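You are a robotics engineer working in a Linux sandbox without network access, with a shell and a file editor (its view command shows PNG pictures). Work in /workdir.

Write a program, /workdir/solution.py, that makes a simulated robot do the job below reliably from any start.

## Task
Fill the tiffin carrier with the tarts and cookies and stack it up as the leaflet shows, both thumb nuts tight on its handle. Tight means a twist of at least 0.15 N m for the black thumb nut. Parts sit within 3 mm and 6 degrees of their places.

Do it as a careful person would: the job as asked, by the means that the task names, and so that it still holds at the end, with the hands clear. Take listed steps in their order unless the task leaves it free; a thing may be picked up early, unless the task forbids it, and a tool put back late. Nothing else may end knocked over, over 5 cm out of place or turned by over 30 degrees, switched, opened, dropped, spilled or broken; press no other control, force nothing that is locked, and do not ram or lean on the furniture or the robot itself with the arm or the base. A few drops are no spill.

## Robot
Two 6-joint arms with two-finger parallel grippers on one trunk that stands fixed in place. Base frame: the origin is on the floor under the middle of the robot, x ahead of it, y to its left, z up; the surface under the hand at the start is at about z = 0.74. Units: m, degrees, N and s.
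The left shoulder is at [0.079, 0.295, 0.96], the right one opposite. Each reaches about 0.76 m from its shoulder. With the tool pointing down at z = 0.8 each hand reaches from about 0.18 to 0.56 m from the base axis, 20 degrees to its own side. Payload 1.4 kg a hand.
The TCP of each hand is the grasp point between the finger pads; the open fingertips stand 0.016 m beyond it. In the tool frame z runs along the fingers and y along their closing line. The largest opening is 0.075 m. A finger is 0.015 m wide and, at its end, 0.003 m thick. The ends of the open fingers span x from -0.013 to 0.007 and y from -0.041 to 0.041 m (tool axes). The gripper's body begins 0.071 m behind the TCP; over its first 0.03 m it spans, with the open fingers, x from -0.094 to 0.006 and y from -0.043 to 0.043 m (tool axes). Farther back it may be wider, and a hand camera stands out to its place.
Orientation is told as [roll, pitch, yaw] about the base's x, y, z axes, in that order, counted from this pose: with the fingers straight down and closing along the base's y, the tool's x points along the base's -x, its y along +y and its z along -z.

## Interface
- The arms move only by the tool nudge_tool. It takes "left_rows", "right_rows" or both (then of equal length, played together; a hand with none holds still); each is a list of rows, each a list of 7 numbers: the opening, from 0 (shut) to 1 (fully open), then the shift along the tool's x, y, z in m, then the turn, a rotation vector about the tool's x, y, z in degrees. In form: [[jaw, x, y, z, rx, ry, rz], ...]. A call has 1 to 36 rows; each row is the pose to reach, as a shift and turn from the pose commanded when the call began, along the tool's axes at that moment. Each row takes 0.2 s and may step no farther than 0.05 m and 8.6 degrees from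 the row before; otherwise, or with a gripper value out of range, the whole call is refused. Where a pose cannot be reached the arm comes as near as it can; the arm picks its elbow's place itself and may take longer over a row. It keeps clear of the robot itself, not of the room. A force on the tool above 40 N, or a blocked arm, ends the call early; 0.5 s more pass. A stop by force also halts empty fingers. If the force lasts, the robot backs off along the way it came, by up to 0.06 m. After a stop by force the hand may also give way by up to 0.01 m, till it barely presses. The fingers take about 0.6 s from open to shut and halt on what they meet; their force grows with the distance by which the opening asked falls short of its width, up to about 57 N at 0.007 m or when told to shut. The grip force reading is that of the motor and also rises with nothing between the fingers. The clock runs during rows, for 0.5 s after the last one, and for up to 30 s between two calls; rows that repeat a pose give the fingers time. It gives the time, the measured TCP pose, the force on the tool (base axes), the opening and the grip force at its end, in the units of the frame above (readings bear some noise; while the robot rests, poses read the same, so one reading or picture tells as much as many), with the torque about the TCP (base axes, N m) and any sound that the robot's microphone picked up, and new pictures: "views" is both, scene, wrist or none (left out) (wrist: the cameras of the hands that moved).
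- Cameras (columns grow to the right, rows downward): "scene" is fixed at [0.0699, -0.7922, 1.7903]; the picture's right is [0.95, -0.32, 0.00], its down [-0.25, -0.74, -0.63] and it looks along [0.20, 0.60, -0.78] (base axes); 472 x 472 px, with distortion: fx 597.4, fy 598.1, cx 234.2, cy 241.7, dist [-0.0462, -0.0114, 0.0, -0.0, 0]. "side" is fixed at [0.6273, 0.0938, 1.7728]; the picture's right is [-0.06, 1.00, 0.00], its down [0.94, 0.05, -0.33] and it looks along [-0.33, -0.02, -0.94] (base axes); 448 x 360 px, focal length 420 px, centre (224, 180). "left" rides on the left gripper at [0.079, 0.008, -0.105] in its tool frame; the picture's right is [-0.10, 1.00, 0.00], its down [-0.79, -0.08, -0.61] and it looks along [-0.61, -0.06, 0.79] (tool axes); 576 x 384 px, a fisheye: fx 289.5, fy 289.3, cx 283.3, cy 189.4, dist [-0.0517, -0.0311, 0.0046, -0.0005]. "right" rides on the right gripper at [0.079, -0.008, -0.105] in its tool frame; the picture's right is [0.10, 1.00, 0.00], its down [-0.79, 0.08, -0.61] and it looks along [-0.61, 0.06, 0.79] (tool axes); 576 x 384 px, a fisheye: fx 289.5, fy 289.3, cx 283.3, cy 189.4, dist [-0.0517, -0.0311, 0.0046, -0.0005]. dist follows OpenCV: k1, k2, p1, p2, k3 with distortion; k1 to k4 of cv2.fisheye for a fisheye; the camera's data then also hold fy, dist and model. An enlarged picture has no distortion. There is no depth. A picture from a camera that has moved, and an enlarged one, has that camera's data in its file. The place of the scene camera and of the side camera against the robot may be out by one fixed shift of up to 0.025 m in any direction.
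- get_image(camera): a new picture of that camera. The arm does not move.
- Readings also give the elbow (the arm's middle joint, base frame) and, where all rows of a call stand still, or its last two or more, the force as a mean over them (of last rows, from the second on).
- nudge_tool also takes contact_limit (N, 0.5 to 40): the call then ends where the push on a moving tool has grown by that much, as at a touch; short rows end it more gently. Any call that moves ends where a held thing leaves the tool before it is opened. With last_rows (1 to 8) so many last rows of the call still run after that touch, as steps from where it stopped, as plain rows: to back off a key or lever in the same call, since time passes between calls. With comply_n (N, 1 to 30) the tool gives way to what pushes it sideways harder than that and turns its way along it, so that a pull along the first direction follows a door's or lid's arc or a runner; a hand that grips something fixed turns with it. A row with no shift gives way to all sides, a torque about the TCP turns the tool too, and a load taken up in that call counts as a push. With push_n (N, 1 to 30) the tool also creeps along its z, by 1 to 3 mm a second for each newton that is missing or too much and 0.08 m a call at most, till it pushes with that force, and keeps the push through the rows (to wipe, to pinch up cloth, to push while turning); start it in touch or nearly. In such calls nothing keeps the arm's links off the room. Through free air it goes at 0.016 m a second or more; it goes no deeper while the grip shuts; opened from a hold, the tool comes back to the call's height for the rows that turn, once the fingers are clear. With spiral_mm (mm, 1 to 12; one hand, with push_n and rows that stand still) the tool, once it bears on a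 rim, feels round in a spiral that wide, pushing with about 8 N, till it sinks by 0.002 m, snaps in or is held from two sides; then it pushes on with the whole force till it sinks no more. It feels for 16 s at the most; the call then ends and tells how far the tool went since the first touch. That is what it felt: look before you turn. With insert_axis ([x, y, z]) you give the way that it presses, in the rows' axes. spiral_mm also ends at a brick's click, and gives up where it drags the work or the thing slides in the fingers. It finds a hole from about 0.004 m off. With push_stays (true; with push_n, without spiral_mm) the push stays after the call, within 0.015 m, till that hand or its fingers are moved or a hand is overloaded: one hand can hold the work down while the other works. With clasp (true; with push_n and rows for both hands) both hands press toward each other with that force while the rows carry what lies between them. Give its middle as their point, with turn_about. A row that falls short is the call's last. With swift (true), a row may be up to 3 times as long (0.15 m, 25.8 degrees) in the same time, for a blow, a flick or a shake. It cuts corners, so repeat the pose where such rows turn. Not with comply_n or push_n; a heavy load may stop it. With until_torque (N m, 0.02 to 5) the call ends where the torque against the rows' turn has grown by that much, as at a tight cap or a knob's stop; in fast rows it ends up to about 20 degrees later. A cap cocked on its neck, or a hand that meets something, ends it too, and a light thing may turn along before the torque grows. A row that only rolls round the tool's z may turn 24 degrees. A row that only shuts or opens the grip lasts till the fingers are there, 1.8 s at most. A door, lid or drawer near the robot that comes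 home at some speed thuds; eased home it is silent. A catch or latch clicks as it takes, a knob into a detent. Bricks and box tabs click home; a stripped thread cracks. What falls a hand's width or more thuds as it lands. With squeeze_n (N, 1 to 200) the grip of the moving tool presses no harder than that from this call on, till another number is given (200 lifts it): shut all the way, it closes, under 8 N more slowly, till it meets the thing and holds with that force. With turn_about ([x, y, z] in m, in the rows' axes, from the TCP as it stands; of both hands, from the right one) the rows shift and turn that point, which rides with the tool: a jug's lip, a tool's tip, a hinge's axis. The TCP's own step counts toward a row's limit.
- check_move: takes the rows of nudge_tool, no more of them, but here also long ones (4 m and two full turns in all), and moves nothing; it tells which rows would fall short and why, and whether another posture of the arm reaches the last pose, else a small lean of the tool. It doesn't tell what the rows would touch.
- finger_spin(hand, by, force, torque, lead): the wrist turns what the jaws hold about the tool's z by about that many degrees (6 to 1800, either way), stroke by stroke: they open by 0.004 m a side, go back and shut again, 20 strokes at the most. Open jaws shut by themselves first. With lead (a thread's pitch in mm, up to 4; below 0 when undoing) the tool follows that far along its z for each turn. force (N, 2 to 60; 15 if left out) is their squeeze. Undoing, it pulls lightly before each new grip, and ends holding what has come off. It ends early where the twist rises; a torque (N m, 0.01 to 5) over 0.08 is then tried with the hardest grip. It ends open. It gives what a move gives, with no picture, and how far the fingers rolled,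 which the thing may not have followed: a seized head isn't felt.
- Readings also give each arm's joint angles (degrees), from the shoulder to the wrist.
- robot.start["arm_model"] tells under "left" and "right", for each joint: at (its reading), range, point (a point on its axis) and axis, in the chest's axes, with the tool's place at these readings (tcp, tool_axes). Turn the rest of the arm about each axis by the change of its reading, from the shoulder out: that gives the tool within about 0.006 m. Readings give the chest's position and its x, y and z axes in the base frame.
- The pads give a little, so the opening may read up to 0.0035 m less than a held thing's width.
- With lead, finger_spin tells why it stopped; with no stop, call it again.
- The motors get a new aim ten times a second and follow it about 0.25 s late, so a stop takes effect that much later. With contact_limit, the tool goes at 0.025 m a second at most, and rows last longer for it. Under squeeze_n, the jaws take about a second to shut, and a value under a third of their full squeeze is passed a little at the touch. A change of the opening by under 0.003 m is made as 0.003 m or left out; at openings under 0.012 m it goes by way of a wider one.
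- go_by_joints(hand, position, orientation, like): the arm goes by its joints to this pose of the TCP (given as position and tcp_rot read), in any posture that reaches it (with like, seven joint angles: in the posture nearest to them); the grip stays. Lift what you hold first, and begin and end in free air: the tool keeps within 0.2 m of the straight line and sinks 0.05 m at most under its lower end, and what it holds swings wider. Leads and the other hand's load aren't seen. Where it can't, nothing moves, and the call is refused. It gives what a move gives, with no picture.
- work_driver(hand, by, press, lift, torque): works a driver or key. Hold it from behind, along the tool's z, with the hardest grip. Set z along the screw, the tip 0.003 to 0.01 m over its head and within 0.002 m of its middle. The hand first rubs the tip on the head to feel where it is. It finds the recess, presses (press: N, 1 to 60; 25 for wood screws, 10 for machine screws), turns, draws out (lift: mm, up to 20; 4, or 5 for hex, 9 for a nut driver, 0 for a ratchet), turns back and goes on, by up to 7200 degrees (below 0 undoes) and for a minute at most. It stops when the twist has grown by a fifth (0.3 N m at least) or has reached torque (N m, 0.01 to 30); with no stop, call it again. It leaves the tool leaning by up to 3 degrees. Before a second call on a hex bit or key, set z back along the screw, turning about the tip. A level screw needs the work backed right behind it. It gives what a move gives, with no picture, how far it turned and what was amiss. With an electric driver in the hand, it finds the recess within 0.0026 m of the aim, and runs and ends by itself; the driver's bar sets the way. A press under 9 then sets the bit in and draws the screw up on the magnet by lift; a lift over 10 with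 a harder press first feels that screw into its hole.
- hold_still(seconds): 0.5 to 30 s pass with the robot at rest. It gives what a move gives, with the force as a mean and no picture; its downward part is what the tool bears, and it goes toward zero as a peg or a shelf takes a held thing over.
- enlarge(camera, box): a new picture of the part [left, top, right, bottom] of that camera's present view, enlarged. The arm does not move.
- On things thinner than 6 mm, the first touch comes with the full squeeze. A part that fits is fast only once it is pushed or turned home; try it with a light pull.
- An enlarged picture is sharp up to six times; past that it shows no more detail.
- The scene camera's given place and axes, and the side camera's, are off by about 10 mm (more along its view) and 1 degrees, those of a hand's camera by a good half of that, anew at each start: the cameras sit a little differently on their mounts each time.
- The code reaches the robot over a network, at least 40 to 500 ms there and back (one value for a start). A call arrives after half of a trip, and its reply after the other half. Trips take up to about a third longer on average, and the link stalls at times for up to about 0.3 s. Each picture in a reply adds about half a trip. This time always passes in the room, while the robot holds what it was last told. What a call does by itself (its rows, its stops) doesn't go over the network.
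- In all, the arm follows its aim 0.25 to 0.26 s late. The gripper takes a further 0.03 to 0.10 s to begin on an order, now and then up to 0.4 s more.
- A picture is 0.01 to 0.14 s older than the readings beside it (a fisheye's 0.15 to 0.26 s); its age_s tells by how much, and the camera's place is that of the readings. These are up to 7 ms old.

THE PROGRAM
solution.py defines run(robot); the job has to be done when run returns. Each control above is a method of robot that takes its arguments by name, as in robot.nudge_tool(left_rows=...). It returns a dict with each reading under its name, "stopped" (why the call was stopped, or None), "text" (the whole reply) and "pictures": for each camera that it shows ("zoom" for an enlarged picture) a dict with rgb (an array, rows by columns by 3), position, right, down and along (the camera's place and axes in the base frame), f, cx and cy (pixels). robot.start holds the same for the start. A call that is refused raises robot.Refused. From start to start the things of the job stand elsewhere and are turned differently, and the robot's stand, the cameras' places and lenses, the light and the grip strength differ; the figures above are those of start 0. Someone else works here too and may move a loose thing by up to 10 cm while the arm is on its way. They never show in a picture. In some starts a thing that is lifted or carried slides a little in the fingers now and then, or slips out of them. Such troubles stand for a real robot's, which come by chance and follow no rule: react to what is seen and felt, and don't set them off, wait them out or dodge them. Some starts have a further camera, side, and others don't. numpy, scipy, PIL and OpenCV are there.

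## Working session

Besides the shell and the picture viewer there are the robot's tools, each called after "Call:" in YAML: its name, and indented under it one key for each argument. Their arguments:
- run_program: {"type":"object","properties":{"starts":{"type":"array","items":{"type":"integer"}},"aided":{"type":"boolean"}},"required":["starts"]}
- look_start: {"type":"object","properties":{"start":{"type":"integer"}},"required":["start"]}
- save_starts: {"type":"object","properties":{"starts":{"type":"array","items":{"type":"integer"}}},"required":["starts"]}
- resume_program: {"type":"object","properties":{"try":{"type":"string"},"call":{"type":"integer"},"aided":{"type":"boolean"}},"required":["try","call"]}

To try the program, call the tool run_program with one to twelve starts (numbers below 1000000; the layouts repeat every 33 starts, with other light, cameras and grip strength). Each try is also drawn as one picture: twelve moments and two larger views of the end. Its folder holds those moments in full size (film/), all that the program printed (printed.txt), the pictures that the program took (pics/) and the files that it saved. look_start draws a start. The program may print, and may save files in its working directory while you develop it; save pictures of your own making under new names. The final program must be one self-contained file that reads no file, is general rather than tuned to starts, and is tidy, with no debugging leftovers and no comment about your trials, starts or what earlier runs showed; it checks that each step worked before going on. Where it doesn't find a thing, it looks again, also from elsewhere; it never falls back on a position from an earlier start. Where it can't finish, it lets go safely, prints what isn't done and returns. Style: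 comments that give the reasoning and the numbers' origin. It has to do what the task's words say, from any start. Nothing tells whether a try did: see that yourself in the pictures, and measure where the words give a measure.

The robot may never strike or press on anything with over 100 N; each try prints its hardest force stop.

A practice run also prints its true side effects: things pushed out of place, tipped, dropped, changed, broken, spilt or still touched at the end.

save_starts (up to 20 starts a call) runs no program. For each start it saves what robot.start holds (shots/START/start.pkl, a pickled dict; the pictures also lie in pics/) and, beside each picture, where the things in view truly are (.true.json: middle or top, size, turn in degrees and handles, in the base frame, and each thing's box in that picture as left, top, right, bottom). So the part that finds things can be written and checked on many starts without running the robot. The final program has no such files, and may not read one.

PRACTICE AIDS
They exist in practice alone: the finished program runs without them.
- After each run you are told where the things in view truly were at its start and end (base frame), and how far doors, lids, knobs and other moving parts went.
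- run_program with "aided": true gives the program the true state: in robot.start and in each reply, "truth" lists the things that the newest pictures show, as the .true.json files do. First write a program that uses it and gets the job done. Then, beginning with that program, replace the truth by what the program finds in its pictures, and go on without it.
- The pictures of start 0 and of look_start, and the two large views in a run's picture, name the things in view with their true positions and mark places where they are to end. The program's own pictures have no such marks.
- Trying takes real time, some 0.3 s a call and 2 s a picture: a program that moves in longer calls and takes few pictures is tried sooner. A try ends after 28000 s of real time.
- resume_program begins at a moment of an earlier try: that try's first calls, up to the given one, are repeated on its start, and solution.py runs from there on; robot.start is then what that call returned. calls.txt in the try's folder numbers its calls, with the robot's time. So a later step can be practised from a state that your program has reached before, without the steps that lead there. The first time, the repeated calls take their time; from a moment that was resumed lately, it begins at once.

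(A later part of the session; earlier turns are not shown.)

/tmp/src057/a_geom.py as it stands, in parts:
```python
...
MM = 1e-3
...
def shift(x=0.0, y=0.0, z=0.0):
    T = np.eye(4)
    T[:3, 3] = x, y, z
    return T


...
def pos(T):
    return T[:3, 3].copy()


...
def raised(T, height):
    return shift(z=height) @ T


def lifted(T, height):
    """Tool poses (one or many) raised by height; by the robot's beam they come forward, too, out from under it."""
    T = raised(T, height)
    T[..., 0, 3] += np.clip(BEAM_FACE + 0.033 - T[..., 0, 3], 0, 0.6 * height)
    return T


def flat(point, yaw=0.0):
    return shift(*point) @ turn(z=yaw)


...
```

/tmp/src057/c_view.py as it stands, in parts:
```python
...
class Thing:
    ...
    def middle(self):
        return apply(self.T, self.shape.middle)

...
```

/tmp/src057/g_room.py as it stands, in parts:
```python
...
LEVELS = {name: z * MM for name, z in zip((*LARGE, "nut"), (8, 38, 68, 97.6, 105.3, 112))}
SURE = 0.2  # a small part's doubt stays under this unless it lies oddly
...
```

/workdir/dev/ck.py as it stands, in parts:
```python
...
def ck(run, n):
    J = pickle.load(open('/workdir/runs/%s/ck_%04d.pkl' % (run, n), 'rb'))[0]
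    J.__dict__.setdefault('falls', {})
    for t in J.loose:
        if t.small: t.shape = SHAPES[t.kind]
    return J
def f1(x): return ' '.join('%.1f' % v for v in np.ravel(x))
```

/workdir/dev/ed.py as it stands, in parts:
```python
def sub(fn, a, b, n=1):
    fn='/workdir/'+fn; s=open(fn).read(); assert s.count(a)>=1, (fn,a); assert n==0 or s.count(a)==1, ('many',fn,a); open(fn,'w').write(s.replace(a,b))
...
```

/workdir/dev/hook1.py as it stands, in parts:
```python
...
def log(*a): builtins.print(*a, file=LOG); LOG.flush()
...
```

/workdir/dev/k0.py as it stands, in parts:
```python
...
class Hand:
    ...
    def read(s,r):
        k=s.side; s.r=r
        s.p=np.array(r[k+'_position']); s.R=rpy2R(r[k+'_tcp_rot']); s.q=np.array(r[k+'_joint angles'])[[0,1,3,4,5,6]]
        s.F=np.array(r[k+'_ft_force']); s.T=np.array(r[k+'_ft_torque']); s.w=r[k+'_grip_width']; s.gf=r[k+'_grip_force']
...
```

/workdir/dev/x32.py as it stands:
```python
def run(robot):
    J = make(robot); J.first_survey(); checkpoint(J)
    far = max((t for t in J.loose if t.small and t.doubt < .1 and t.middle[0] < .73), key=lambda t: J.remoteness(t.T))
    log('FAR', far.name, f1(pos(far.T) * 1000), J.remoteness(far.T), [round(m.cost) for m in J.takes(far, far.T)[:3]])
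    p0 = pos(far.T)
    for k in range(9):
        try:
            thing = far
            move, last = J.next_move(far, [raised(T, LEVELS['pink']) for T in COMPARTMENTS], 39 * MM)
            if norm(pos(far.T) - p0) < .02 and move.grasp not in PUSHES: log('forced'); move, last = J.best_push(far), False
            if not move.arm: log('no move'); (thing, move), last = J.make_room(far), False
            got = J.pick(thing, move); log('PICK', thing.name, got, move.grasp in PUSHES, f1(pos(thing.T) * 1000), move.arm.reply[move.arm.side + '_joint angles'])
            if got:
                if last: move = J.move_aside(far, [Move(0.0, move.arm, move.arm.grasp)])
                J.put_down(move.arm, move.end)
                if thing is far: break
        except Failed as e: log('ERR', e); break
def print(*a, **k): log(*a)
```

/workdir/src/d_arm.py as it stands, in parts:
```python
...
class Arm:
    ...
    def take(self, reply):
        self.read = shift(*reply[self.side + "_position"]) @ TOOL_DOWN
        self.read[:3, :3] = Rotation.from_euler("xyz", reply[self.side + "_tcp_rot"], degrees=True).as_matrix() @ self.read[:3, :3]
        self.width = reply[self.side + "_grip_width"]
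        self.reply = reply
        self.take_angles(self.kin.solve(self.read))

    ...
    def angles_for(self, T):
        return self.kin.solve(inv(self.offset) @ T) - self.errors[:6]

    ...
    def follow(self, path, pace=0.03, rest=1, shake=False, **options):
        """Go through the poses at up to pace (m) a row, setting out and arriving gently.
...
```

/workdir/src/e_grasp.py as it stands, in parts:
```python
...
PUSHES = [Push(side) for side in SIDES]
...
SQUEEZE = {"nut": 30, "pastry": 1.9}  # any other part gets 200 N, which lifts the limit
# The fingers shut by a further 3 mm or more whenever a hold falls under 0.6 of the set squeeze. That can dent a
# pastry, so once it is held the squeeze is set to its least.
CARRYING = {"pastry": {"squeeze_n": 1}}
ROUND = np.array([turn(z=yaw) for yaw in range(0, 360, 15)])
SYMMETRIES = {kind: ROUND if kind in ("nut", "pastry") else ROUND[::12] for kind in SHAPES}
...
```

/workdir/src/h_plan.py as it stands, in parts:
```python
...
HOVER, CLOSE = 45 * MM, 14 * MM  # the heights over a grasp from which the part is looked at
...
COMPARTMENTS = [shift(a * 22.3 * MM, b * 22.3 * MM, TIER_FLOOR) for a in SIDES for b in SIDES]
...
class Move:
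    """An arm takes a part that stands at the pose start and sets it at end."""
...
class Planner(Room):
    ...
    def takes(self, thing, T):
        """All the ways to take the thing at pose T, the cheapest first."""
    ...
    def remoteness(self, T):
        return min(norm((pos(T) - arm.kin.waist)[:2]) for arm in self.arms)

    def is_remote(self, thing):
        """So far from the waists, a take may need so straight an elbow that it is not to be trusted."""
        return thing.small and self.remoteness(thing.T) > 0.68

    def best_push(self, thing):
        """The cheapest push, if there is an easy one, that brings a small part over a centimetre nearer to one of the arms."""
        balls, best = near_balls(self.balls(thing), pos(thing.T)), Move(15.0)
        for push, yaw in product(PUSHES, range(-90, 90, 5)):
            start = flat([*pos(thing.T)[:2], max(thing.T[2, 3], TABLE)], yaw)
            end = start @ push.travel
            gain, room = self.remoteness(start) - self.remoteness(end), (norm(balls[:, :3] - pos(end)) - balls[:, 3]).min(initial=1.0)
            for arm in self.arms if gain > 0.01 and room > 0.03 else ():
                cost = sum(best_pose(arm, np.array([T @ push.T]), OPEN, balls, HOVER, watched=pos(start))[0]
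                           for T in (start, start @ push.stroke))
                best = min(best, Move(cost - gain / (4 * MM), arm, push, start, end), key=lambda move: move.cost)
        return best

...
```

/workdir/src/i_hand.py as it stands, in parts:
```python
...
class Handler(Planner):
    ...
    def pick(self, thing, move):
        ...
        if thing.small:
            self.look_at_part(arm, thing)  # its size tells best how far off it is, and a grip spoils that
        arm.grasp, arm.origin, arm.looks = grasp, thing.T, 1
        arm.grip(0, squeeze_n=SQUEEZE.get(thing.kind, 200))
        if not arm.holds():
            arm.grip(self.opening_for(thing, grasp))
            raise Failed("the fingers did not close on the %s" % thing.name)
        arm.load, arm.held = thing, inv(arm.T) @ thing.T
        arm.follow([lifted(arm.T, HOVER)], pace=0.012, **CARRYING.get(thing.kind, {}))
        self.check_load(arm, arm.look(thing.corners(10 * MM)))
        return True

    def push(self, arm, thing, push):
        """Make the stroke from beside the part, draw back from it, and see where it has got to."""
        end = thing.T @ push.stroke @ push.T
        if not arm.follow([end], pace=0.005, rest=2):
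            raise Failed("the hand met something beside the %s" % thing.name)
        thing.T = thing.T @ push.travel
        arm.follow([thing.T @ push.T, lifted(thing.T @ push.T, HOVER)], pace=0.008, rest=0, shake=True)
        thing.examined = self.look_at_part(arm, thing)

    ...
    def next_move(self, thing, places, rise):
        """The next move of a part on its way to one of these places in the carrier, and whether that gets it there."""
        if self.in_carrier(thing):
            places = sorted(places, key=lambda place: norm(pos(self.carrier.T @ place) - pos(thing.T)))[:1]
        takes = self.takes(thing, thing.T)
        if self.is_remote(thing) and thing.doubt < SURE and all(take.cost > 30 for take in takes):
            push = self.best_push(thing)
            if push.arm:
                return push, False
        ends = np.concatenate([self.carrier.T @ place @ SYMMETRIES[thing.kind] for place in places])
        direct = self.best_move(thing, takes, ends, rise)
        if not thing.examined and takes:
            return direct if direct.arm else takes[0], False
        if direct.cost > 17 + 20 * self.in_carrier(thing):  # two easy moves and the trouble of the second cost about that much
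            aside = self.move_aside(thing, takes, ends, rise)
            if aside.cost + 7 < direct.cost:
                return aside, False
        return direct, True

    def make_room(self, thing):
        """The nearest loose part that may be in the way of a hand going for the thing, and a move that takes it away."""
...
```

```bash
cd /workdir; for s in 258 225 215; do echo == $s; sed -n '/^FAR/,$p' runs/059_start$s/log.txt | cut -c1-150; done
```

```text
== 258
FAR cashew 705.5 11.6 740.0 0.7070004082014444 []
forced
no move
 41 pick cashew at 632.5 8.1 740.0 lean 0 right cost 1.5 yaw 45 tilt 47 -> 379.9 79.9 740.0 lean 0 yaw 45 tilt 47
   44 examine cashew doubt 0.04 -> cashew lean 1 score 0.68 lead 0.39 d -2.7 1.9 4.6 (0.4s)
PICK cashew False False 629.8 10.3 744.6 [25.2, 68.0, 0.0, 48.9, 18.8, 75.6, -12.6]
forced
no move
 44 pick cashew at 629.8 10.3 744.6 lean 1 right cost 1.2 yaw 46 tilt 48 -> 379.9 79.9 740.0 lean 0 yaw 45 tilt 47
   47 fit cashew 0.73 d -0.3 0.6 0.1 0.6 -0.2 -0.0
   52 fit cashew 0.74 d 0.6 -0.7 -0.4 0.4 -0.2 -0.0
   57 fit cashew 0.81 d -0.2 0.6 0.1 0.3 -0.1 0.0
   58 grip 0.0 -> 23.7 F 4.8
   61 fit cashew 0.84 d 1.3 1.2 -1.1 0.2 -0.4 -0.1
      in hand -1.1 0.3 1.7 0.1 -0.0 0.1
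PICK cashew True False 631.8 12.8 792.5 [25.2, 66.6, 0.0, 50.3, 18.5, 74.8, -13.2]
   66 fit cashew 0.80 d 0.2 0.2 0.0 0.8 -0.1 -1.3
      in hand -1.2 0.2 1.7 0.1 -0.0 0.1
   68 grip 35.4 -> 35.7 F 0.0
 69 pick cashew at 705.5 11.6 740.0 lean 0 right cost -2.5 yaw -24 tilt 64 -> 686.5 52.4 740.0 lean 0 yaw -24 tilt 64
   74 examine cashew doubt 0.03 -> cashew lean 1 score 0.72 lead 0.42 d -2.0 1.0 4.0 (0.4s)
PICK cashew False True 703.6 12.8 744.0 [19.6, 76.7, 0.0, 51.4, -19.2, 84.7, 74.9]
 74 pick cashew at 703.6 12.8 744.0 lean 1 right cost -2.4 yaw -34 tilt 64 -> 692.0 56.3 744.0 lean 0 yaw -34 tilt 64
   77 fit cashew 0.71 d -0.9 -0.1 0.9 0.3 -0.6 -0.0
   83 fit cashew 0.70 d -0.5 -0.6 0.2 0.1 -1.0 -0.0
   92 fit cashew 0.75 d 4.4 -0.8 -0.1 0.1 -0.6 0.0
PICK cashew False True 695.1 54.7 744.9 [27.0, 74.0, 0.0, 57.9, -23.1, 101.6, 79.7]
 92 pick cashew at 695.1 54.7 744.9 lean 1 left cost 23.2 yaw -20 tilt 51 -> 315.9 -23.9 740.0 lean 0 yaw -50 tilt 50
ERR the left hand fell short of its goal
== 225
FAR cashew 707.5 11.2 740.0 0.7089381868787543 []
forced
no move
 40 pick cashew at 634.6 7.6 740.0 lean 0 right cost 1.5 yaw 45 tilt 47 -> 379.9 79.9 740.0 lean 0 yaw 45 tilt 47
   44 examine cashew doubt 0.03 -> cashew lean 1 score 0.70 lead 0.39 d -3.2 1.4 4.1 (0.4s)
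PICK cashew False False 631.5 9.2 744.1 [25.1, 68.0, 0.0, 48.5, 19.4, 75.0, -13.1]
forced
no move
 44 pick cashew at 631.5 9.2 744.1 lean 1 right cost 1.2 yaw 43 tilt 48 -> 379.9 79.9 740.0 lean 0 yaw 45 tilt 47
   47 fit cashew 0.74 d 0.1 -0.3 0.3 0.4 -0.5 -0.0
   50 fit cashew 0.75 d -0.1 0.6 -0.2 0.3 -0.3 0.0
   54 fit cashew 0.80 d 0.2 -0.5 -0.2 0.6 -0.4 0.0
   55 grip 0.0 -> 23.8 F 5.4
   58 fit cashew 0.77 d 0.3 0.7 -0.4 0.7 -0.4 -1.7
      in hand 1.8 0.1 0.8 -0.2 -0.3 0.2
PICK cashew True False 629.4 8.2 782.9 [25.6, 66.6, 0.0, 51.8, 17.4, 76.7, -11.5]
   63 fit cashew 0.84 d 0.3 0.4 0.0 1.1 -0.4 -1.2
      in hand 1.6 0.1 0.8 -0.2 -0.3 0.2
   65 grip 35.4 -> 35.2 F 0.1
 66 pick cashew at 707.5 11.2 740.0 lean 0 right cost -2.6 yaw -24 tilt 64 -> 688.4 52.0 740.0 lean 0 yaw -24 tilt 64
   71 examine cashew doubt 0.05 -> cashew lean 1 score 0.75 lead 0.40 d -0.8 -0.4 5.5 (0.4s)
PICK cashew False True 706.9 10.9 745.5 [19.4, 76.5, 0.0, 51.6, -19.2, 84.1, 74.3]
 71 pick cashew at 706.9 10.9 745.5 lean 1 right cost -3.1 yaw -24 tilt 64 -> 687.9 51.7 745.5 lean 0 yaw -24 tilt 64
   74 fit cashew 0.74 d -0.4 0.6 0.6 0.3 -0.7 0.0
   78 fit cashew 0.75 d -0.8 -0.5 0.0 0.2 -1.1 0.0
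   87 fit cashew 0.75 d 2.0 -1.4 1.0 0.3 -0.7 -0.0
PICK cashew False True 688.7 50.4 746.9 [24.0, 74.1, 0.0, 56.8, -22.9, 88.4, 75.5]
 87 pick cashew at 688.7 50.4 746.9 lean 1 left cost 13.1 yaw -25 tilt 51 -> 316.0 -23.9 740.0 lean 0 yaw -65 tilt 50
   93 fit cashew 0.68 d 3.9 -2.7 -1.3 -0.6 -0.6 0.0
   96 fit cashew 0.63 d 1.6 0.0 -0.2 -0.6 -0.2 -0.0
   99 fit cashew 0.71 d 5.1 -2.6 -0.6 0.2 0.2 -0.0
   100 grip 0.0 -> 0.0 F 11.0
   101 grip 41.4 -> 41.5 F 0.0
ERR the fingers did not close on the cashew
== 215
FAR nut 709.4 -38.1 740.0 0.7001608899556953 [39, 86, 86]
forced
no move
 40 pick pineapple at 706.1 -91.6 740.0 lean 0 right cost 24.8 yaw 25 tilt 50 -> 347.9 31.9 740.0 lean 0 yaw 40 tilt 50
   43 examine pineapple doubt 0.01 -> pineapple lean 0 score 0.59 lead 0.28 d 2.4 3.4 3.3 (0.4s)
PICK pineapple False False 708.5 -88.0 743.3 [16.6, 76.9, 0.0, 33.4, 22.5, 82.6, -7.1]
forced
no move
 43 pick pineapple at 708.5 -88.0 743.3 lean 0 right cost 19.0 yaw 20 tilt 50 -> 347.9 31.9 740.0 lean 0 yaw 50 tilt 50
   45 fit pineapple 0.68 d -0.6 -0.5 0.4 0.2 -0.5 -0.0
   48 fit pineapple 0.73 d 0.9 -0.8 -0.5 0.1 -0.1 -0.0
   55 fit pineapple 0.81 d -0.0 0.5 0.1 0.1 -0.2 0.0
   56 grip 0.0 -> 26.5 F 1.9
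   59 fit pineapple 0.80 d -0.9 0.5 -0.3 0.1 -0.0 -0.4
      in hand -1.6 0.2 0.2 0.1 -0.2 0.0
PICK pineapple True False 709.3 -88.2 785.5 [17.6, 77.4, 0.0, 32.2, 22.9, 87.0, -3.0]
   64 fit pineapple 0.88 d -0.4 -0.4 0.1 -0.2 0.2 -0.2
      in hand -1.5 0.2 -0.0 0.1 -0.2 0.0
   66 grip 35.4 -> 35.5 F 0.0
forced
no move
ERR no hand can bring the nut to its place
```

```bash
cd /workdir; grep -v "^  " runs/059_start258/calls.log | awk '$1>=52 && $1<=70' | cut -c1-170; echo; grep -v "^  " runs/059_start225/calls.log | awk '$1>=50 && $1<=67' | cut -c1-170; grep -n "pick cashew at 63[0-9].* [0-9]*\.[0-9] 74" -A8 runs/057_start258/log.txt runs/056_start225/log.txt | grep "pick\|grip" | cut -c1-160 | head; cat runs/059_start258/printed.txt | tail -5
```

```text
53 right rows 13 pos [0.6277, 0.0068, 0.7588] rot [2.2, -46.4, 43.5] F [-0.1, 0.1, -0.2] w 41.1 gf 0.1 
54 right rows 10 pos [0.6268, 0.0044, 0.7596] rot [2.0, -46.2, 43.6] F [-1.9, -0.2, 0.9] w 41.1 gf 0.1 
55 right rows 10 pos [0.6266, 0.0046, 0.7598] rot [2.0, -46.2, 43.7] F [-1.2, -0.8, -0.6] w 41.1 gf 0.0 
58 right rows 3 pos [0.6268, 0.0046, 0.76] rot [2.0, -46.3, 43.8] F [-0.6, 0.2, -1.4] w 23.7 gf 4.8 {'squeeze_n': 1.9}
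59 right rows 8 pos [0.628, 0.0052, 0.8082] rot [1.8, -46.6, 43.9] F [5.8, 3.6, -0.2] w 17.7 gf 12.9 {'squeeze_n': 1}
62 right rows 6 pos [0.6218, 0.003, 0.9115] rot [2.0, -46.2, 43.9] F [7.3, 3.1, -0.1] w 16.8 gf 5.3 
63 right rows 12 pos [0.3754, 0.07, 0.9064] rot [0.7, -46.4, 43.8] F [-1.7, -2.4, -0.6] w 16.8 gf 5.4 
64 right rows 15 pos [0.3782, 0.0703, 0.8019] rot [0.7, -46.3, 44.0] F [-0.8, 1.2, 0.3] w 16.8 gf 5.0 
67 right rows 11 pos [0.3775, 0.0729, 0.7596] rot [1.4, -46.7, 43.6] F [1.2, 0.4, 1.8] w 16.8 gf 5.2 
68 right rows 3 pos [0.3785, 0.073, 0.7598] rot [1.3, -46.8, 43.6] F [-0.1, 0.0, -0.6] w 35.7 gf 0.0 
69 right rows 16 pos [0.3759, 0.0691, 0.8003] rot [1.4, -46.0, 43.7] F [1.0, -0.6, -1.0] w 35.7 gf 0.1 
70 right rows 6 pos [0.3763, 0.0697, 0.9056] rot [1.7, -46.0, 43.5] F [-0.9, -1.1, -2.4] w 35.7 gf 0.0 

51 right rows 14 pos [0.6272, 0.0044, 0.7615] rot [1.7, -46.4, 41.6] F [-2.2, -0.2, 0.4] w 41.0 gf 0.1 
52 right rows 10 pos [0.6267, 0.0051, 0.7616] rot [1.7, -46.4, 41.8] F [-1.9, -0.7, 0.6] w 41.0 gf 0.1 
55 right rows 3 pos [0.6268, 0.0053, 0.7618] rot [1.6, -46.4, 41.9] F [-1.5, 0.4, 0.5] w 23.8 gf 5.4 {'squeeze_n': 1.9}
56 right rows 8 pos [0.6254, 0.0043, 0.8008] rot [1.9, -45.8, 41.7] F [-0.3, 1.2, -1.0] w 23.8 gf 4.8 {'squeeze_n': 1}
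59 right rows 6 pos [0.624, 0.0033, 0.9068] rot [2.0, -45.6, 41.7] F [-2.9, -0.4, -1.4] w 23.8 gf 5.2 
60 right rows 12 pos [0.3767, 0.0717, 0.9102] rot [0.8, -45.7, 44.2] F [2.4, 2.6, -0.4] w 23.8 gf 4.8 
61 right rows 16 pos [0.3754, 0.0702, 0.8027] rot [0.7, -45.7, 44.5] F [-0.9, -0.4, 0.1] w 23.8 gf 4.9 
64 right rows 10 pos [0.3764, 0.0721, 0.762] rot [0.8, -46.2, 44.4] F [0.2, 0.5, 1.0] w 21.2 gf 5.7 
65 right rows 3 pos [0.3762, 0.0721, 0.7618] rot [0.8, -46.1, 44.4] F [-0.5, -0.9, 1.0] w 35.2 gf 0.1 
66 right rows 16 pos [0.376, 0.0718, 0.8036] rot [0.8, -45.9, 44.4] F [0.4, 0.8, 0.2] w 35.2 gf 0.1 
67 right rows 6 pos [0.376, 0.0705, 0.9091] rot [0.8, -45.7, 44.5] F [2.9, 2.0, -0.9] w 35.2 gf 0.1 
runs/057_start258/log.txt:464: 717 pick cashew at 632.5 7.8 740.0 lean 0 right cost 34.5 yaw 30 tilt 42 -> 437.4 148.2 818.0 lean 1 yaw 45 tilt 42
runs/057_start258/log.txt:466: 722 pick cashew at 630.4 10.0 744.4 lean 1 right cost 6.7 yaw 29 tilt 48 -> 315.9 -0.1 740.0 lean 0 yaw 45 tilt 47
runs/057_start258/log.txt-470-   734 grip 0.0 -> 26.4 F 1.7
runs/057_start258/log.txt:556: 919 pick cashew at 638.0 660.0 740.0 lean 0 left cost 116.3 yaw 25 tilt 50 -> 392.7 148.3 816.4 lean 1 yaw 69 tilt 50
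runs/057_start258/log.txt-558- 926 pick cashew at 656.0 608.0 740.0 lean 0 left cost 60.4 yaw 21 tilt 47 -> 392.7 148.3 816.4 lean 1 yaw 65 tilt 47
runs/057_start258/log.txt:634: 1171 pick cashew at 632.0 660.0 740.0 lean 0 left cost 67.2 yaw 21 tilt 47 -> 395.3 150.0 815.1 lean 0 yaw 65 tilt 47
runs/057_start258/log.txt-636- 1176 pick cashew at 658.0 612.0 740.0 lean 0 left cost 66.3 yaw 21 tilt 47 -> 395.3 150.0 815.1 lean 0 yaw 65 tilt 47
runs/057_start258/log.txt:670: 1278 pick cashew at 638.0 658.0 740.0 lean 0 left cost 115.6 yaw 25 tilt 50 -> 395.2 149.8 814.9 lean 0 yaw 69 tilt 50
runs/057_start258/log.txt-672- 1283 pick cashew at 658.0 608.0 740.0 lean 0 left cost 63.1 yaw 21 tilt 47 -> 395.2 149.8 814.9 lean 0 yaw 65 tilt 47
runs/056_start225/log.txt:454: 729 pick cashew at 632.0 8.0 740.0 lean 0 right cost 33.3 yaw 30 tilt 42 -> 437.3 145.2 818.5 lean 1 yaw 39 tilt 42
```

```bash
cd /workdir; cat > /tmp/far.py <<'E'
import glob,re,numpy as np
for d in sorted(glob.glob('runs/04[679]_*')+glob.glob('runs/05[4-7]_*')):
    try: L=open(d+'/log.txt').read().split('\n')
    except: continue
    if int(d.split('start')[1])%33==27: continue
    for i,l in enumerate(L):
        m=re.match(r' (\d+) pick (nut|pineapple|chocolate|cashew) at (\S+) (\S+) (\S+) lean (\d+) (\w+) cost (\S+) yaw (\S+) tilt (\S+)',l)
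        if not m: continue
        x,y=float(m[3]),float(m[4]); r=min(np.hypot(x-60,y-300),np.hypot(x-60,y+300))
        if r<655 or y>560: continue
        nxt=[]
        for k in L[i+1:i+14]:
            if ' pick ' in k: break
            if ' grip 0.0' in k or 'Setback' in k or 'examine' in k: nxt.append(k.strip()[:60])
        if nxt and 'examine' in nxt[0] and not any('Setback' in n for n in nxt): continue
        print(d[5:],m[2],'r %.0f'%r,m[7],'cost',m[8],'tilt',m[10],'|',' ; '.join(nxt[:2]))
E
python /tmp/far.py | cut -c1-170
```

```text
047_start102 pineapple r 674 right cost 11.4 tilt 48 | 150 grip 0.0 -> 26.8 F 1.7
047_start103 pineapple r 669 left cost 9.8 tilt 49 | 151 grip 0.0 -> 26.6 F 0.7
047_start107 pineapple r 687 left cost 13.5 tilt 55 | 219 grip 0.0 -> 25.0 F 3.1
047_start111 pineapple r 661 right cost 13.2 tilt 42 | 224 grip 0.0 -> 24.8 F 3.7
047_start111 chocolate r 660 right cost 7.9 tilt 42 | 676 grip 0.0 -> 27.1 F 1.2
047_start116 pineapple r 682 right cost 20.3 tilt 51 | 132 grip 0.0 -> 25.2 F 3.1
047_start116 nut r 700 right cost 42.7 tilt 53 | 1588 grip 0.0 -> 0.0 F 9.1 ; Setback with putting on the nuts: the fingers did not close 
049_start142 pineapple r 679 left cost 9.6 tilt 48 | 203 grip 0.0 -> 26.7 F 1.5
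055_start174 pineapple r 655 right cost 8.6 tilt 42 | 147 grip 0.0 -> 23.8 F 5.4
055_start175 pineapple r 679 left cost 10.1 tilt 48 | 299 grip 0.0 -> 25.2 F 3.0
056_start215 pineapple r 681 right cost 19.0 tilt 51 | 163 grip 0.0 -> 24.7 F 3.7
056_start215 nut r 704 right cost 36.1 tilt 55 | 1893 grip 0.0 -> 22.2 F 27.6
057_start235 pineapple r 670 left cost 10.9 tilt 48 | 196 grip 0.0 -> 25.3 F 3.4
057_start241 pineapple r 679 left cost 10.8 tilt 48 | 243 grip 0.0 -> 25.7 F 2.4
057_start259 nut r 667 right cost 62.2 tilt 47 | 1241 examine nut doubt 0.64 -> nut lean 179 score 0.01 lead  ; 1247 examine nut doubt 0.64 -> nut lean 90 score -0.33 lea
```

```bash
cd /workdir; grep -n "examined" src/b_shapes.py src/c_view.py src/f_find.py; python - <<'E'
exec(open('dev/ed.py').read())
sub('src/e_grasp.py','''# The fingers shut by a further 3 mm or more whenever a hold falls under 0.6 of the set squeeze. That can dent a
# pastry, so once it is held the squeeze is set to its least.
CARRYING = {"pastry": {"squeeze_n": 1}}
''','''LIGHT_HOLD = 2.2  # the touch leaves a pastry held with either about 1.5 N or about 3 N
''')
sub('src/i_hand.py','''        arm.follow([lifted(arm.T, HOVER)], pace=0.012, **CARRYING.get(thing.kind, {}))
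''','''        # Where a hold falls under 0.6 of the set squeeze, the fingers shut by 3 mm more, which can dent a pastry.
        light = thing.kind == "pastry" and arm.reply[arm.side + "_grip_force"] < LIGHT_HOLD
        arm.follow([lifted(arm.T, HOVER)], pace=0.012, **({"squeeze_n": 1} if light else {}))
''')
sub('src/h_plan.py','''        """So far from the waists, a take may need so straight an elbow that it is not to be trusted."""
        return thing.small and self.remoteness(thing.T) > 0.68
''','''        """This far from both waists, a small part can only be taken with the elbow nearly straight."""
        return thing.small and self.remoteness(thing.T) > 0.665
''')
sub('src/i_hand.py','''        if self.is_remote(thing) and thing.doubt < SURE and all(take.cost > 30 for take in takes):
''','''        # A part at the very end of the reach is pushed nearer, and then on till it is easy to take.
        if self.is_remote(thing) and thing.doubt < SURE and all(take.cost > (5 if thing.pushed else 25) for take in takes):
''')
sub('src/i_hand.py','''        thing.T = thing.T @ push.travel
''','''        thing.T, thing.pushed = thing.T @ push.travel, True
''')
E
```

```text
src/c_view.py:130:        self.examined = not self.small and kind != "tier" and lean(T) < 4  # whether its name and the way it lies are sure
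```

```bash
cd /workdir; sed -i '130a\        self.pushed = False' src/c_view.py; sed -n 120,140p src/c_view.py; sed -i 's/for k in range(9):/for k in range(12):/' dev/x32.py; ./build.sh dev/hook0.py dev/hook1.py dev/x32.py
```

```text
        between = np.clip(0.5 * (a - c) / np.minimum(a - 2 * b + c, -1e-6), -0.5, 0.5)
        return (k[2:-2][best] + between) * step[:, 0], np.clip(clear[rows, best] * 1.5 - 0.3, 0, 1)


class Thing:
    def __init__(self, name, kind, T, shape=None):
        self.name, self.kind, self.T = name, kind, T
        self.shape = shape or SHAPES[kind]
        self.doubt = 0.0  # how unlike its name it looked from afar
        self.small = kind in ("pastry", "nut")
        self.examined = not self.small and kind != "tier" and lean(T) < 4  # whether its name and the way it lies are sure
        self.pushed = False

    def at(self, T):
        return Thing(self.name, self.kind, T, self.shape)

    @property
    def middle(self):
        return apply(self.T, self.shape.middle)

    def balls(self):
```

Call:
run_program:
  starts: [258,225]

```text
start 258: the program ran to its end; ended at 271 s after 111 calls; force stops 0; side effects: none; picture: runs/060_start258/film.png
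truly, at the start (base frame, m): tiffin carrier base middle [0.531, 0.14, 0.803], turned -95.0 degrees; green tiffin tier middle [0.392, 0.451, 0.755], turned -4.0 degrees; baked pineapple tart middle [0.36, -0.06, 0.759], turned 87.0 degrees; baked pineapple tart middle [0.504, 0.008, 0.759], turned 130.0 degrees; baked pineapple tart middle [0.332, 0.101, 0.751], turned 119.0 degrees; baked pineapple tart middle [0.457, -0.057, 0.759], turned 144.0 degrees; yellow tiffin tier middle [0.367, 0.299, 0.755], turned 3.0 degrees; chocolate tart middle [0.316, 0.026, 0.751], turned 42.0 degrees; chocolate tart middle [0.308, -0.166, 0.751], turned 87.0 degrees; chocolate tart middle [0.644, 0.215, 0.751], turned 108.0 degrees; chocolate tart middle [0.695, 0.149, 0.751], turned -119.0 degrees; pink tiffin tier middle [0.648, 0.518, 0.755], turned 180.0 degrees; cashew cookie middle [0.442, -0.222, 0.751], turned -69.0 degrees; cashew cookie middle [0.632, 0.009, 0.751], turned -81.0 degrees; cashew cookie middle [0.705, 0.014, 0.751], turned 17.0 degrees; cashew cookie middle [0.322, -0.228, 0.751], turned -124.0 degrees
truly, at the end (base frame, m): tiffin carrier base middle [0.531, 0.14, 0.803], turned -95.0 degrees; green tiffin tier middle [0.392, 0.451, 0.755], turned -4.0 degrees; baked pineapple tart middle [0.36, -0.06, 0.759], turned 87.0 degrees; baked pineapple tart middle [0.504, 0.008, 0.759], turned 130.0 degrees; baked pineapple tart middle [0.332, 0.101, 0.751], turned 119.0 degrees; baked pineapple tart middle [0.457, -0.057, 0.759], turned 144.0 degrees; yellow tiffin tier middle [0.367, 0.299, 0.755], turned 3.0 degrees; chocolate tart middle [0.316, 0.026, 0.751], turned 42.0 degrees; chocolate tart middle [0.308, -0.166, 0.751], turned 87.0 degrees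; chocolate tart middle [0.644, 0.215, 0.751], turned 108.0 degrees; chocolate tart middle [0.695, 0.149, 0.751], turned -119.0 degrees; pink tiffin tier middle [0.648, 0.518, 0.755], turned 180.0 degrees; cashew cookie middle [0.442, -0.222, 0.751], turned -69.0 degrees; cashew cookie middle [0.382, 0.068, 0.751], turned -80.0 degrees; cashew cookie middle [0.707, 0.051, 0.751], turned 19.0 degrees; cashew cookie middle [0.322, -0.228, 0.751], turned -124.0 degrees

start 225: the program ran to its end; ended at 230 s after 85 calls; force stops 0; side effects: none; picture: runs/060_start225/film.png
truly, at the start (base frame, m): tiffin carrier base middle [0.531, 0.139, 0.803], turned -95.0 degrees; green tiffin tier middle [0.393, 0.451, 0.755], turned -4.0 degrees; baked pineapple tart middle [0.36, -0.06, 0.759], turned 87.0 degrees; baked pineapple tart middle [0.504, 0.008, 0.759], turned 130.0 degrees; baked pineapple tart middle [0.332, 0.1, 0.751], turned 119.0 degrees; baked pineapple tart middle [0.457, -0.057, 0.759], turned 144.0 degrees; yellow tiffin tier middle [0.367, 0.298, 0.755], turned 3.0 degrees; chocolate tart middle [0.316, 0.026, 0.751], turned 42.0 degrees; chocolate tart middle [0.308, -0.166, 0.751], turned 87.0 degrees; chocolate tart middle [0.644, 0.215, 0.751], turned 108.0 degrees; chocolate tart middle [0.695, 0.149, 0.751], turned -119.0 degrees; pink tiffin tier middle [0.648, 0.518, 0.755], turned 180.0 degrees; cashew cookie middle [0.442, -0.222, 0.751], turned -69.0 degrees; cashew cookie middle [0.632, 0.009, 0.751], turned -81.0 degrees; cashew cookie middle [0.705, 0.013, 0.751], turned 17.0 degrees; cashew cookie middle [0.322, -0.229, 0.751], turned -124.0 degrees
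truly, at the end (base frame, m): tiffin carrier base middle [0.531, 0.139, 0.803], turned -95.0 degrees; green tiffin tier middle [0.393, 0.451, 0.755], turned -4.0 degrees; baked pineapple tart middle [0.36, -0.06, 0.759], turned 87.0 degrees; baked pineapple tart middle [0.504, 0.008, 0.759], turned 130.0 degrees; baked pineapple tart middle [0.332, 0.1, 0.751], turned 119.0 degrees; baked pineapple tart middle [0.457, -0.057, 0.759], turned 144.0 degrees; yellow tiffin tier middle [0.367, 0.298, 0.755], turned 3.0 degrees; chocolate tart middle [0.316, 0.026, 0.751], turned 42.0 degrees; chocolate tart middle [0.308, -0.166, 0.751], turned 87.0 degrees; chocolate tart middle [0.644, 0.215, 0.751], turned 108.0 degrees; chocolate tart middle [0.695, 0.149, 0.751], turned -119.0 degrees; pink tiffin tier middle [0.648, 0.518, 0.755], turned 180.0 degrees; cashew cookie middle [0.442, -0.222, 0.751], turned -69.0 degrees; cashew cookie middle [0.631, 0.01, 0.751], turned -81.0 degrees; cashew cookie middle [0.38, 0.074, 0.751], turned 5.0 degrees; cashew cookie middle [0.322, -0.229, 0.751], turned -124.0 degrees
```

```bash
cd /workdir; for s in 258 225; do echo == $s; sed -n '/^FAR/,$p' runs/060_start$s/log.txt | grep -v "in hand\|^forced\|^no move" | cut -c1-150; done
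```

```text
== 258
FAR cashew 706.5 10.9 740.0 0.7082073603851691 []
 41 pick cashew at 633.2 7.4 740.0 lean 0 right cost 1.5 yaw 45 tilt 47 -> 379.9 71.9 740.0 lean 0 yaw 45 tilt 47
   44 examine cashew doubt 0.04 -> cashew lean 1 score 0.69 lead 0.39 d -3.3 3.3 4.8 (0.4s)
PICK cashew False False 629.9 11.0 744.8 [25.1, 67.7, 0.0, 49.3, 18.8, 75.0, -13.0]
 44 pick cashew at 629.9 11.0 744.8 lean 1 right cost 1.2 yaw 44 tilt 48 -> 379.9 71.9 740.0 lean 0 yaw 45 tilt 47
   47 fit cashew 0.72 d -0.1 -0.2 -0.1 0.6 -0.1 -0.0
   52 fit cashew 0.74 d 0.6 -0.4 -0.0 0.5 -0.2 0.0
   59 fit cashew 0.82 d 0.0 -0.0 0.1 0.4 -0.2 0.0
   60 grip 0.0 -> 23.7 F 4.9
   63 fit cashew 0.76 d 1.6 -1.1 -1.1 0.2 0.0 -2.0
PICK cashew True False 629.7 9.5 790.2 [25.4, 66.2, 0.0, 51.5, 17.6, 76.1, -11.9]
   68 fit cashew 0.79 d 0.1 0.6 0.1 0.8 -0.2 -0.8
   70 grip 35.4 -> 35.7 F 0.0
 71 pick cashew at 706.5 10.9 740.0 lean 0 right cost -3.1 yaw -24 tilt 64 -> 687.5 51.7 740.0 lean 0 yaw -24 tilt 64
   76 examine cashew doubt 0.04 -> cashew lean 1 score 0.72 lead 0.42 d -2.7 2.6 4.7 (0.4s)
PICK cashew False True 703.9 13.7 744.7 [19.6, 78.0, 0.0, 49.0, -18.7, 84.4, 74.4]
 76 pick cashew at 703.9 13.7 744.7 lean 1 right cost -2.8 yaw -34 tilt 64 -> 692.3 57.2 744.7 lean 0 yaw -34 tilt 64
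   79 fit cashew 0.72 d -0.5 -0.4 0.7 0.4 -0.6 0.0
   83 fit cashew 0.71 d -0.3 -0.6 0.1 0.3 -1.0 0.0
   93 fit cashew 0.72 d 2.3 -0.7 0.2 0.4 -0.5 0.0
PICK cashew False True 693.7 55.5 745.8 [26.9, 74.3, 0.0, 57.2, -22.7, 101.3, 79.6]
 93 pick cashew at 693.7 55.5 745.8 lean 1 left cost 18.2 yaw -20 tilt 50 -> 315.9 -23.9 740.0 lean 0 yaw -50 tilt 50
   100 fit cashew 0.66 d 6.3 -5.7 0.1 -0.7 -0.7 -0.0
   103 fit cashew 0.58 d -2.5 1.5 -0.9 -0.6 -0.3 0.0
   109 fit cashew 0.63 d 4.9 -2.4 0.2 -0.2 0.6 -0.0
   110 grip 0.0 -> 0.0 F 31.0
   111 grip 41.4 -> 41.7 F 0.1
ERR the fingers did not close on the cashew
== 225
FAR cashew 704.3 10.6 740.0 0.7062832029021479 []
 40 pick cashew at 631.0 6.8 740.0 lean 0 right cost 1.5 yaw 45 tilt 47 -> 379.9 71.9 740.0 lean 0 yaw 45 tilt 47
   43 examine cashew doubt 0.04 -> cashew lean 1 score 0.69 lead 0.38 d -2.1 3.4 3.3 (0.4s)
PICK cashew False False 628.9 10.4 743.3 [25.1, 66.7, 0.0, 51.7, 17.4, 75.7, -13.2]
 43 pick cashew at 704.3 10.6 740.0 lean 0 right cost 12.0 yaw -14 tilt 64 -> 678.5 47.5 740.0 lean 0 yaw -14 tilt 64
   47 examine cashew doubt 0.05 -> cashew lean 1 score 0.75 lead 0.41 d 0.1 2.8 4.9 (0.3s)
PICK cashew False True 704.5 13.6 744.9 [17.0, 80.8, 0.0, 41.4, -12.6, 72.7, 70.0]
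 47 pick cashew at 704.5 13.6 744.9 lean 1 right cost 14.5 yaw -14 tilt 64 -> 678.7 50.4 744.9 lean 0 yaw -14 tilt 64
   50 fit cashew 0.76 d -0.4 0.3 0.1 0.3 -0.4 0.0
   56 fit cashew 0.76 d -0.7 -0.1 0.3 0.4 -0.9 0.0
   61 fit cashew 0.77 d 2.9 0.0 0.3 0.5 -0.2 0.0
PICK cashew False True 680.5 50.7 745.4 [21.7, 75.6, 0.0, 52.9, -20.4, 77.2, 71.5]
 61 pick cashew at 680.5 50.7 745.4 lean 1 left cost 10.9 yaw -30 tilt 50 -> 379.9 72.0 740.0 lean 0 yaw -35 tilt 50
   67 fit cashew 0.70 d 4.6 -5.1 -0.5 -0.5 -0.6 -0.0
   70 fit cashew 0.66 d 0.5 -0.3 -0.8 -0.5 -0.2 -0.0
   72 fit cashew 0.69 d 1.6 -0.4 -0.2 -0.0 -0.0 0.0
   73 grip 0.0 -> 23.9 F 5.9
   76 fit cashew 0.77 d -0.8 -0.2 -0.0 -1.3 -1.1 0.6
PICK cashew True False 685.2 45.1 783.4 [21.3, 76.8, 0.0, 33.8, 24.2, 87.7, -3.3]
   82 fit cashew 0.83 d 0.3 -0.4 0.1 -1.4 -1.6 -0.1
   84 grip 35.4 -> 35.9 F 0.1
```

```bash
cd /workdir; python - <<'E'
exec(open('dev/ed.py').read())
sub('src/h_plan.py',"Move(cost - gain / (4 * MM), arm, push, start, end)","Move(cost + (0.04 - gain) / (2 * MM), arm, push, start, end)")
sub('src/h_plan.py',"pos(thing.T)), Move(15.0)","pos(thing.T)), Move(25.0)")
sub('src/i_hand.py','''            if push.arm:
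                return push, False
''','''            if push.arm or thing.pushed:
                return push, False
''')
E
./build.sh; cat > /tmp/t8.py <<'E'
exec(open('/workdir/dev/ck.py').read())
J=ck('060_start258',int(glob.glob('runs/060_start258/ck_*')[0][-8:-4]))
far=max((t for t in J.loose if t.small and t.doubt<.1 and t.middle[0]<.73),key=lambda t:J.remoteness(t.T))
J.loose=[t for t in J.loose if t is far or t.kind=='nut' and t.doubt<SURE]; J.carrier.T=flat([.415,.148,.74],0)
print([(t.name,f1(t.middle[:2]*1e3)) for t in J.loose])
pl=[raised(T, LEVELS['pink']) for T in COMPARTMENTS]
for k in range(4):
    m,last=J.next_move(far,pl,.039); print(f1(pos(far.T)*1e3),'r %.3f'%J.remoteness(far.T),m.cost,m.arm and m.arm.side,m.grasp in PUSHES,[round(k.cost) for k in J.takes(far,far.T)[:2]])
    if not m.arm:
        o,mm=J.make_room(far); print('room',o.name,f1(pos(mm.end)*1e3)); o.T=mm.end; continue
    if m.grasp not in PUSHES: break
    print('  elbow',m.arm.angles_for(m.start@m.grasp.T)[2]); far.T,far.pushed,far.examined=shift(x=.003)@m.end,True,True
E
OMP_NUM_THREADS=1 python /tmp/t8.py; cat src/j_job.py
```

```text
[('nut', '641.2 85.7'), ('nut', '311.7 186.6'), ('cashew', '706.6 10.9')]
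706.5 10.9 740.0 r 0.708 7.0054551003195495 right True []
  elbow 40.877718690553245
687.0 49.9 740.0 r 0.675 25.0 None False [11, 12]
room nut 323.9 72.1 740.0
687.0 49.9 740.0 r 0.675 7.019415193275374 right True [11, 12]
  elbow 45.22455343396942
667.5 88.9 740.0 r 0.643 2.3638168884378157 left False [1, 1]
# ---------------------------------------------------------------------------------------------
# The job.
# ---------------------------------------------------------------------------------------------
HOLES = {"tier": 21 * MM, "lid": 0.0, "handle": 0.0, "nut": 0.0}  # how high up on a part its holes begin
BERTH = 13 * MM  # a part is brought over the carrier so high above what it could strike
IN_PLACE = 2.2 * MM  # the task's 3 mm, less twice the error of a fit


def stack_on(shape, kind, T):
    return Shape(*shape.solids, *[Placed(solid, T) for solid in SHAPES[kind].solids])


class Stacker(Handler):
    def __init__(self, robot):
        super().__init__(robot)
        self.filled = 0  # how many tiers have been seen to be rightly filled
        self.rounds = 0  # how often the open tier has been found wanting

    def look_at_work(self, arm, just_seen=False):
        """Find the part in the hand and the carrier in one picture, so that the arm's errors cancel between them."""
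        if arm.load.small:
            view = self.look_at_carrier(arm, arm.load)
        else:
            view = self.refit_carrier(arm.look(np.r_[arm.load.bulk(2 * MM), self.carrier.bulk(8 * MM)]), just_seen)
        self.check_load(arm, view)

    def aim(self, arm, place, height=0.0):
        """The tool pose that brings the part in the hand height over its place in the carrier."""
        return self.carrier.T @ raised(place, height) @ inv(arm.held)

    def misses(self, thing, place):
        """By how much each of the part's holes is off its rod's tip, in the carrier's frame."""
        holes = np.array([[ROD_X * s, 0, HOLES[thing.kind]] for s in ((0,) if thing.small else SIDES)])
        return apply(inv(self.carrier.T) @ thing.T, holes) - np.c_[apply(place, holes)[:, :2], np.full(len(holes), ROD_TOP)]

    def hover(self, arm, place, height):
        """Bring the part in the hand straight over its place; the arm gets there up to 8 mm off, and its camera tells how."""
        # From there a large part hides most of the carrier, so it is first held a little beyond, as the camera sees it.
        goal = self.aim(arm, place, height)
        sight = unit((pos(self.carrier.T) - pos(goal @ arm.mount)) * [1, 1, 0])
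        beyond = arm.within_reach(shift(*sight * 45 * MM) @ lifted(goal, 15 * MM))
        peek = not arm.load.small and self.clear_test(arm, arm.opening, 0.01)(beyond)
        if peek:
            self.go(arm, beyond)
            self.look_at_work(arm)
        self.go(arm, self.aim(arm, place, height))
        self.look_at_work(arm, just_seen=peek)
        arm.settle(self.aim(arm, place, height), within=1.5 * MM, tries=2)

    def thread(self, arm, place):
        """Get the part's holes over the tips of the rods."""
        thing = arm.load
        tips = ROD_TOP - HOLES[thing.kind] - place[2, 3]
        self.hover(arm, place, ROD_TOP - place[2, 3] + BERTH)
        # How far off a nut is from the camera is the least sure, so after a miss it is tried nearer and farther.
        sight = unit((thing.middle - pos(arm.T @ arm.mount)) @ self.carrier.T[:3, :3] * [1, 1, 0])
        for attempt, beyond in enumerate((0, 2.5, -2.5, 0, 5, -5, 7.5, -7.5)):
            goal = shift(*sight * beyond * MM * thing.small) @ place
            arm.follow([self.aim(arm, goal, tips + 3 * MM)], pace=0.008, rest=0, shake=True)
            for _ in range(3):
                arm.settle(self.aim(arm, goal, tips + 3 * MM), within=0.6 * MM, tries=2)
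                self.look_at_work(arm, just_seen=True)
                if norm(self.misses(thing, goal)[:, :2]).max() < 0.9 * MM:
                    break
            # Press 7 mm past the tips: friction swallows 2, and the rest would take 6 N. A circling that dies away finds a hole just missed.
            radius = 3 * MM if thing.small else min(attempt, 2) * MM
            start, d = arm.T, gap(thing.T, self.carrier.T @ raised(goal, tips - 7 * MM))[:3]
            circles = radius * np.r_[0, 0, 0.6, np.linspace(1, 0.15, 16 if radius else 2), 0]
            arm.play_poses(start, [shift(*d * min(1, (k + 1) / 3)) @ shift(r * math.cos(1.1 * k), r * math.sin(1.1 * k)) @ start
                                   for k, r in enumerate(circles)])
            self.look_at_work(arm, just_seen=True)
            if self.misses(thing, goal)[:, 2].max() < -2 * MM:
                # A part that is on the rods follows a little farther; one that only seemed so stays behind or slips aside.
                arm.press(4 * MM)
                d[2] -= 4 * MM
                self.look_at_work(arm, just_seen=True)
                misses = self.misses(thing, goal)
                if misses[:, 2].max() < -5 * MM and norm(misses[:, :2]).max() < 4 * MM:
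                    return
            arm.press(d[2])
        raise Failed("the %s would not go onto the rods" % thing.name)

    def slide_down(self, arm, place):
        """Lower the part along the rods, and tell whether it got down; friction may stop it once or twice on the way."""
        for _ in range(3):
            arm.follow([self.aim(arm, place, 2 * MM)], pace=0.006, contact_limit=12)
            self.look_at_work(arm)
            if (inv(self.carrier.T) @ arm.load.T)[2, 3] < place[2, 3] + 5 * MM:
                return True
        return False

    def stack(self, name):
        """Put a tier, the lid or the handle on."""
        arm, place = self.fetch(name, [shift(z=LEVELS[name])], ROD_TOP - LEVELS[name] + BERTH)
        for _ in range(2):
            self.thread(arm, place)
            if self.slide_down(arm, place):
                break
        else:
            raise Failed("the %s would not slide down the rods" % name)
        arm.follow([self.aim(arm, place, -1.5 * MM)], pace=0.004)
        self.let_go(arm)
        self.loose = [t for t in self.loose if t.name != name]
        self.check_stacked(arm, name)

    def check_stacked(self, arm, name):
        """See that this part lies in its place on the carrier, and count it as part of the carrier."""
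        place = shift(z=LEVELS[name])
        thing = Thing(name, KINDS[name], self.carrier.T @ place)
        view = arm.look(np.r_[thing.corners(10 * MM), thing.at(self.carrier.T).corners()])
        whole = Thing("base", "base", self.carrier.T, stack_on(self.carrier.shape, thing.kind, place))
        refit(whole, view, [4, 4, 4, 0.7, 0.7, 2], steps_around(view, whole.middle, 5 * MM, 6 * MM, MM, 1.5))
        under, thing.T = self.carrier.at(whole.T), whole.T @ place
        refit(under, view, [1, 1, 2, 0.3, 0.3, 0.5], None, [thing])
        # The tier under it lends some of its edges to a part that isn't there, so the bar is higher than elsewhere.
        seen = refit(thing, view, [1, 1, 4, 2, 2, 1], grid([0], [0], span(12 * MM, MM), [0], [0], [0]), [under], 0.46)
        d = gap(under.T @ place, thing.T)
        if not seen or norm(d[:3]) > 3 * MM or norm(d[3:]) > 3:
            raise Failed("the %s does not sit in its place" % thing.name)
        self.stacked.append(name)
        self.carrier.T, self.carrier.shape, self.filling = under.T, whole.shape, []

    def compartments(self):
        return [raised(T, LEVELS[self.stacked[-1]]) for T in COMPARTMENTS]

    def put_in(self, name):
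        """Put one pastry into the open tier."""
        free = [T for T in self.compartments() if all(norm(pos(T) - pos(other)) > 0.015 for other in self.filling)]
        height = TIER_HEIGHT - TIER_FLOOR + BERTH
        arm, place = self.fetch(name, free, height)
        thing = arm.load
        self.hover(arm, place, height)
        # It is let go just over the floor, since pressing it down would shift it in the light grip.
        arm.follow([self.aim(arm, place, 2.5 * MM)], pace=0.008, rest=0, shake=True)
        for _ in range(3):
            arm.settle(self.aim(arm, place, 2 * MM), within=0.6 * MM, tries=2)
            self.look_at_work(arm)
            if norm(gap(thing.T, self.carrier.T @ place)[:2]) < 0.8 * MM:
                break
        else:
            arm.settle(self.aim(arm, place, 2 * MM), within=0.6 * MM, tries=2)
        self.let_go(arm)
        thing.T = self.carrier.T @ place
        if self.look_at_part(arm, thing):
            self.filling.append(inv(self.carrier.T) @ thing.T)
            self.loose.remove(thing)
        else:
            self.review()

    def review(self):
        """Look into the open tier from above. A pastry that is off its place counts as loose again."""
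        places, found, name = self.compartments(), {}, PASTRIES[len(self.stacked) - 1]
        self.loose = [t for t in self.loose if not self.in_carrier(t)]
        tier = Thing("tier", "tier", raised(self.carrier.T, LEVELS[self.stacked[-1]]))
        for _, (arm, pose) in zip(range(3), self.viewpoints(tier.middle)):
            self.go(arm, pose, OPEN)
            self.look_at_carrier(arm, tier)
            for k, place in enumerate(places):
                upright = Thing(name, "pastry", self.carrier.T @ place)
                view = arm.look(upright.corners(12 * MM))
                seen, score, lead = examine(upright, view, [self.carrier])
                if lead < 0.1:  # from straight above, a chocolate tart looks much the same either way up
                    seen = upright
                if score > max(0.3, found.get(k, (0,))[0]) and self.refit_standing(seen, view, [self.carrier]):
                    found[k] = score, inv(self.carrier.T) @ seen.T
            if sum(score > 0.45 for score, _ in found.values()) >= max(len(self.filling), 1):
                break
        # Each round of setting straight may disturb another pastry, so the bar comes down toward the task's own.
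        allowed, self.filling = min(IN_PLACE + 0.25 * MM * self.rounds, 2.8 * MM), []
        for k, (_, T) in found.items():
            if lean(T) < 6 and norm(pos(T) - pos(places[k])) < allowed:
                self.filling.append(T)
            else:
                self.loose.append(Thing(name, "pastry", self.carrier.T @ T))
                self.loose[-1].examined = True
        self.filled = len(self.stacked) - (len(self.filling) < 4)

    def fill(self, name):
        """A piece of work on the open tier: the next pastry, or the check of all four."""
        if len(self.filling) < 4:
            return self.put_in(name)
        self.review()
        self.rounds = self.rounds + 1 if len(self.filling) < 4 else 0
        if self.rounds > 6:
            raise Failed("the %s pastries do not all sit in their places" % name)
```

```bash
cd /workdir; grep -n '"nut"\|NUT\|"pastry"' src/b_shapes.py | cut -c1-220; grep -n "Setback\|^Not done\|^The carrier" runs/047_start116/log.txt | cut -c1-160 | tail -5
```

```text
159:    "nut": Shape(Round([(8, 0), (8, 6.6)], marks=[(3.6, 0)]), Round([(11, 6.1), (11.9, 7), (11.9, 17.1), (11, 18.1)], bore=3.3)),
160:    "pastry": Shape(Round([(13, 0), (14.9, 13.6), (13.1, 18.1), (8.4, 20.1)])),
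1193:Setback with putting on the nuts: no hand can bring the nut to its place.
1203:Setback with putting on the nuts: no hand can bring the nut to its place.
1213:Setback with putting on the nuts: no hand can bring the nut to its place.
1223:Setback with putting on the nuts: no hand can bring the nut to its place.
1224:Not done: putting on the nuts, tightening the nuts.
```

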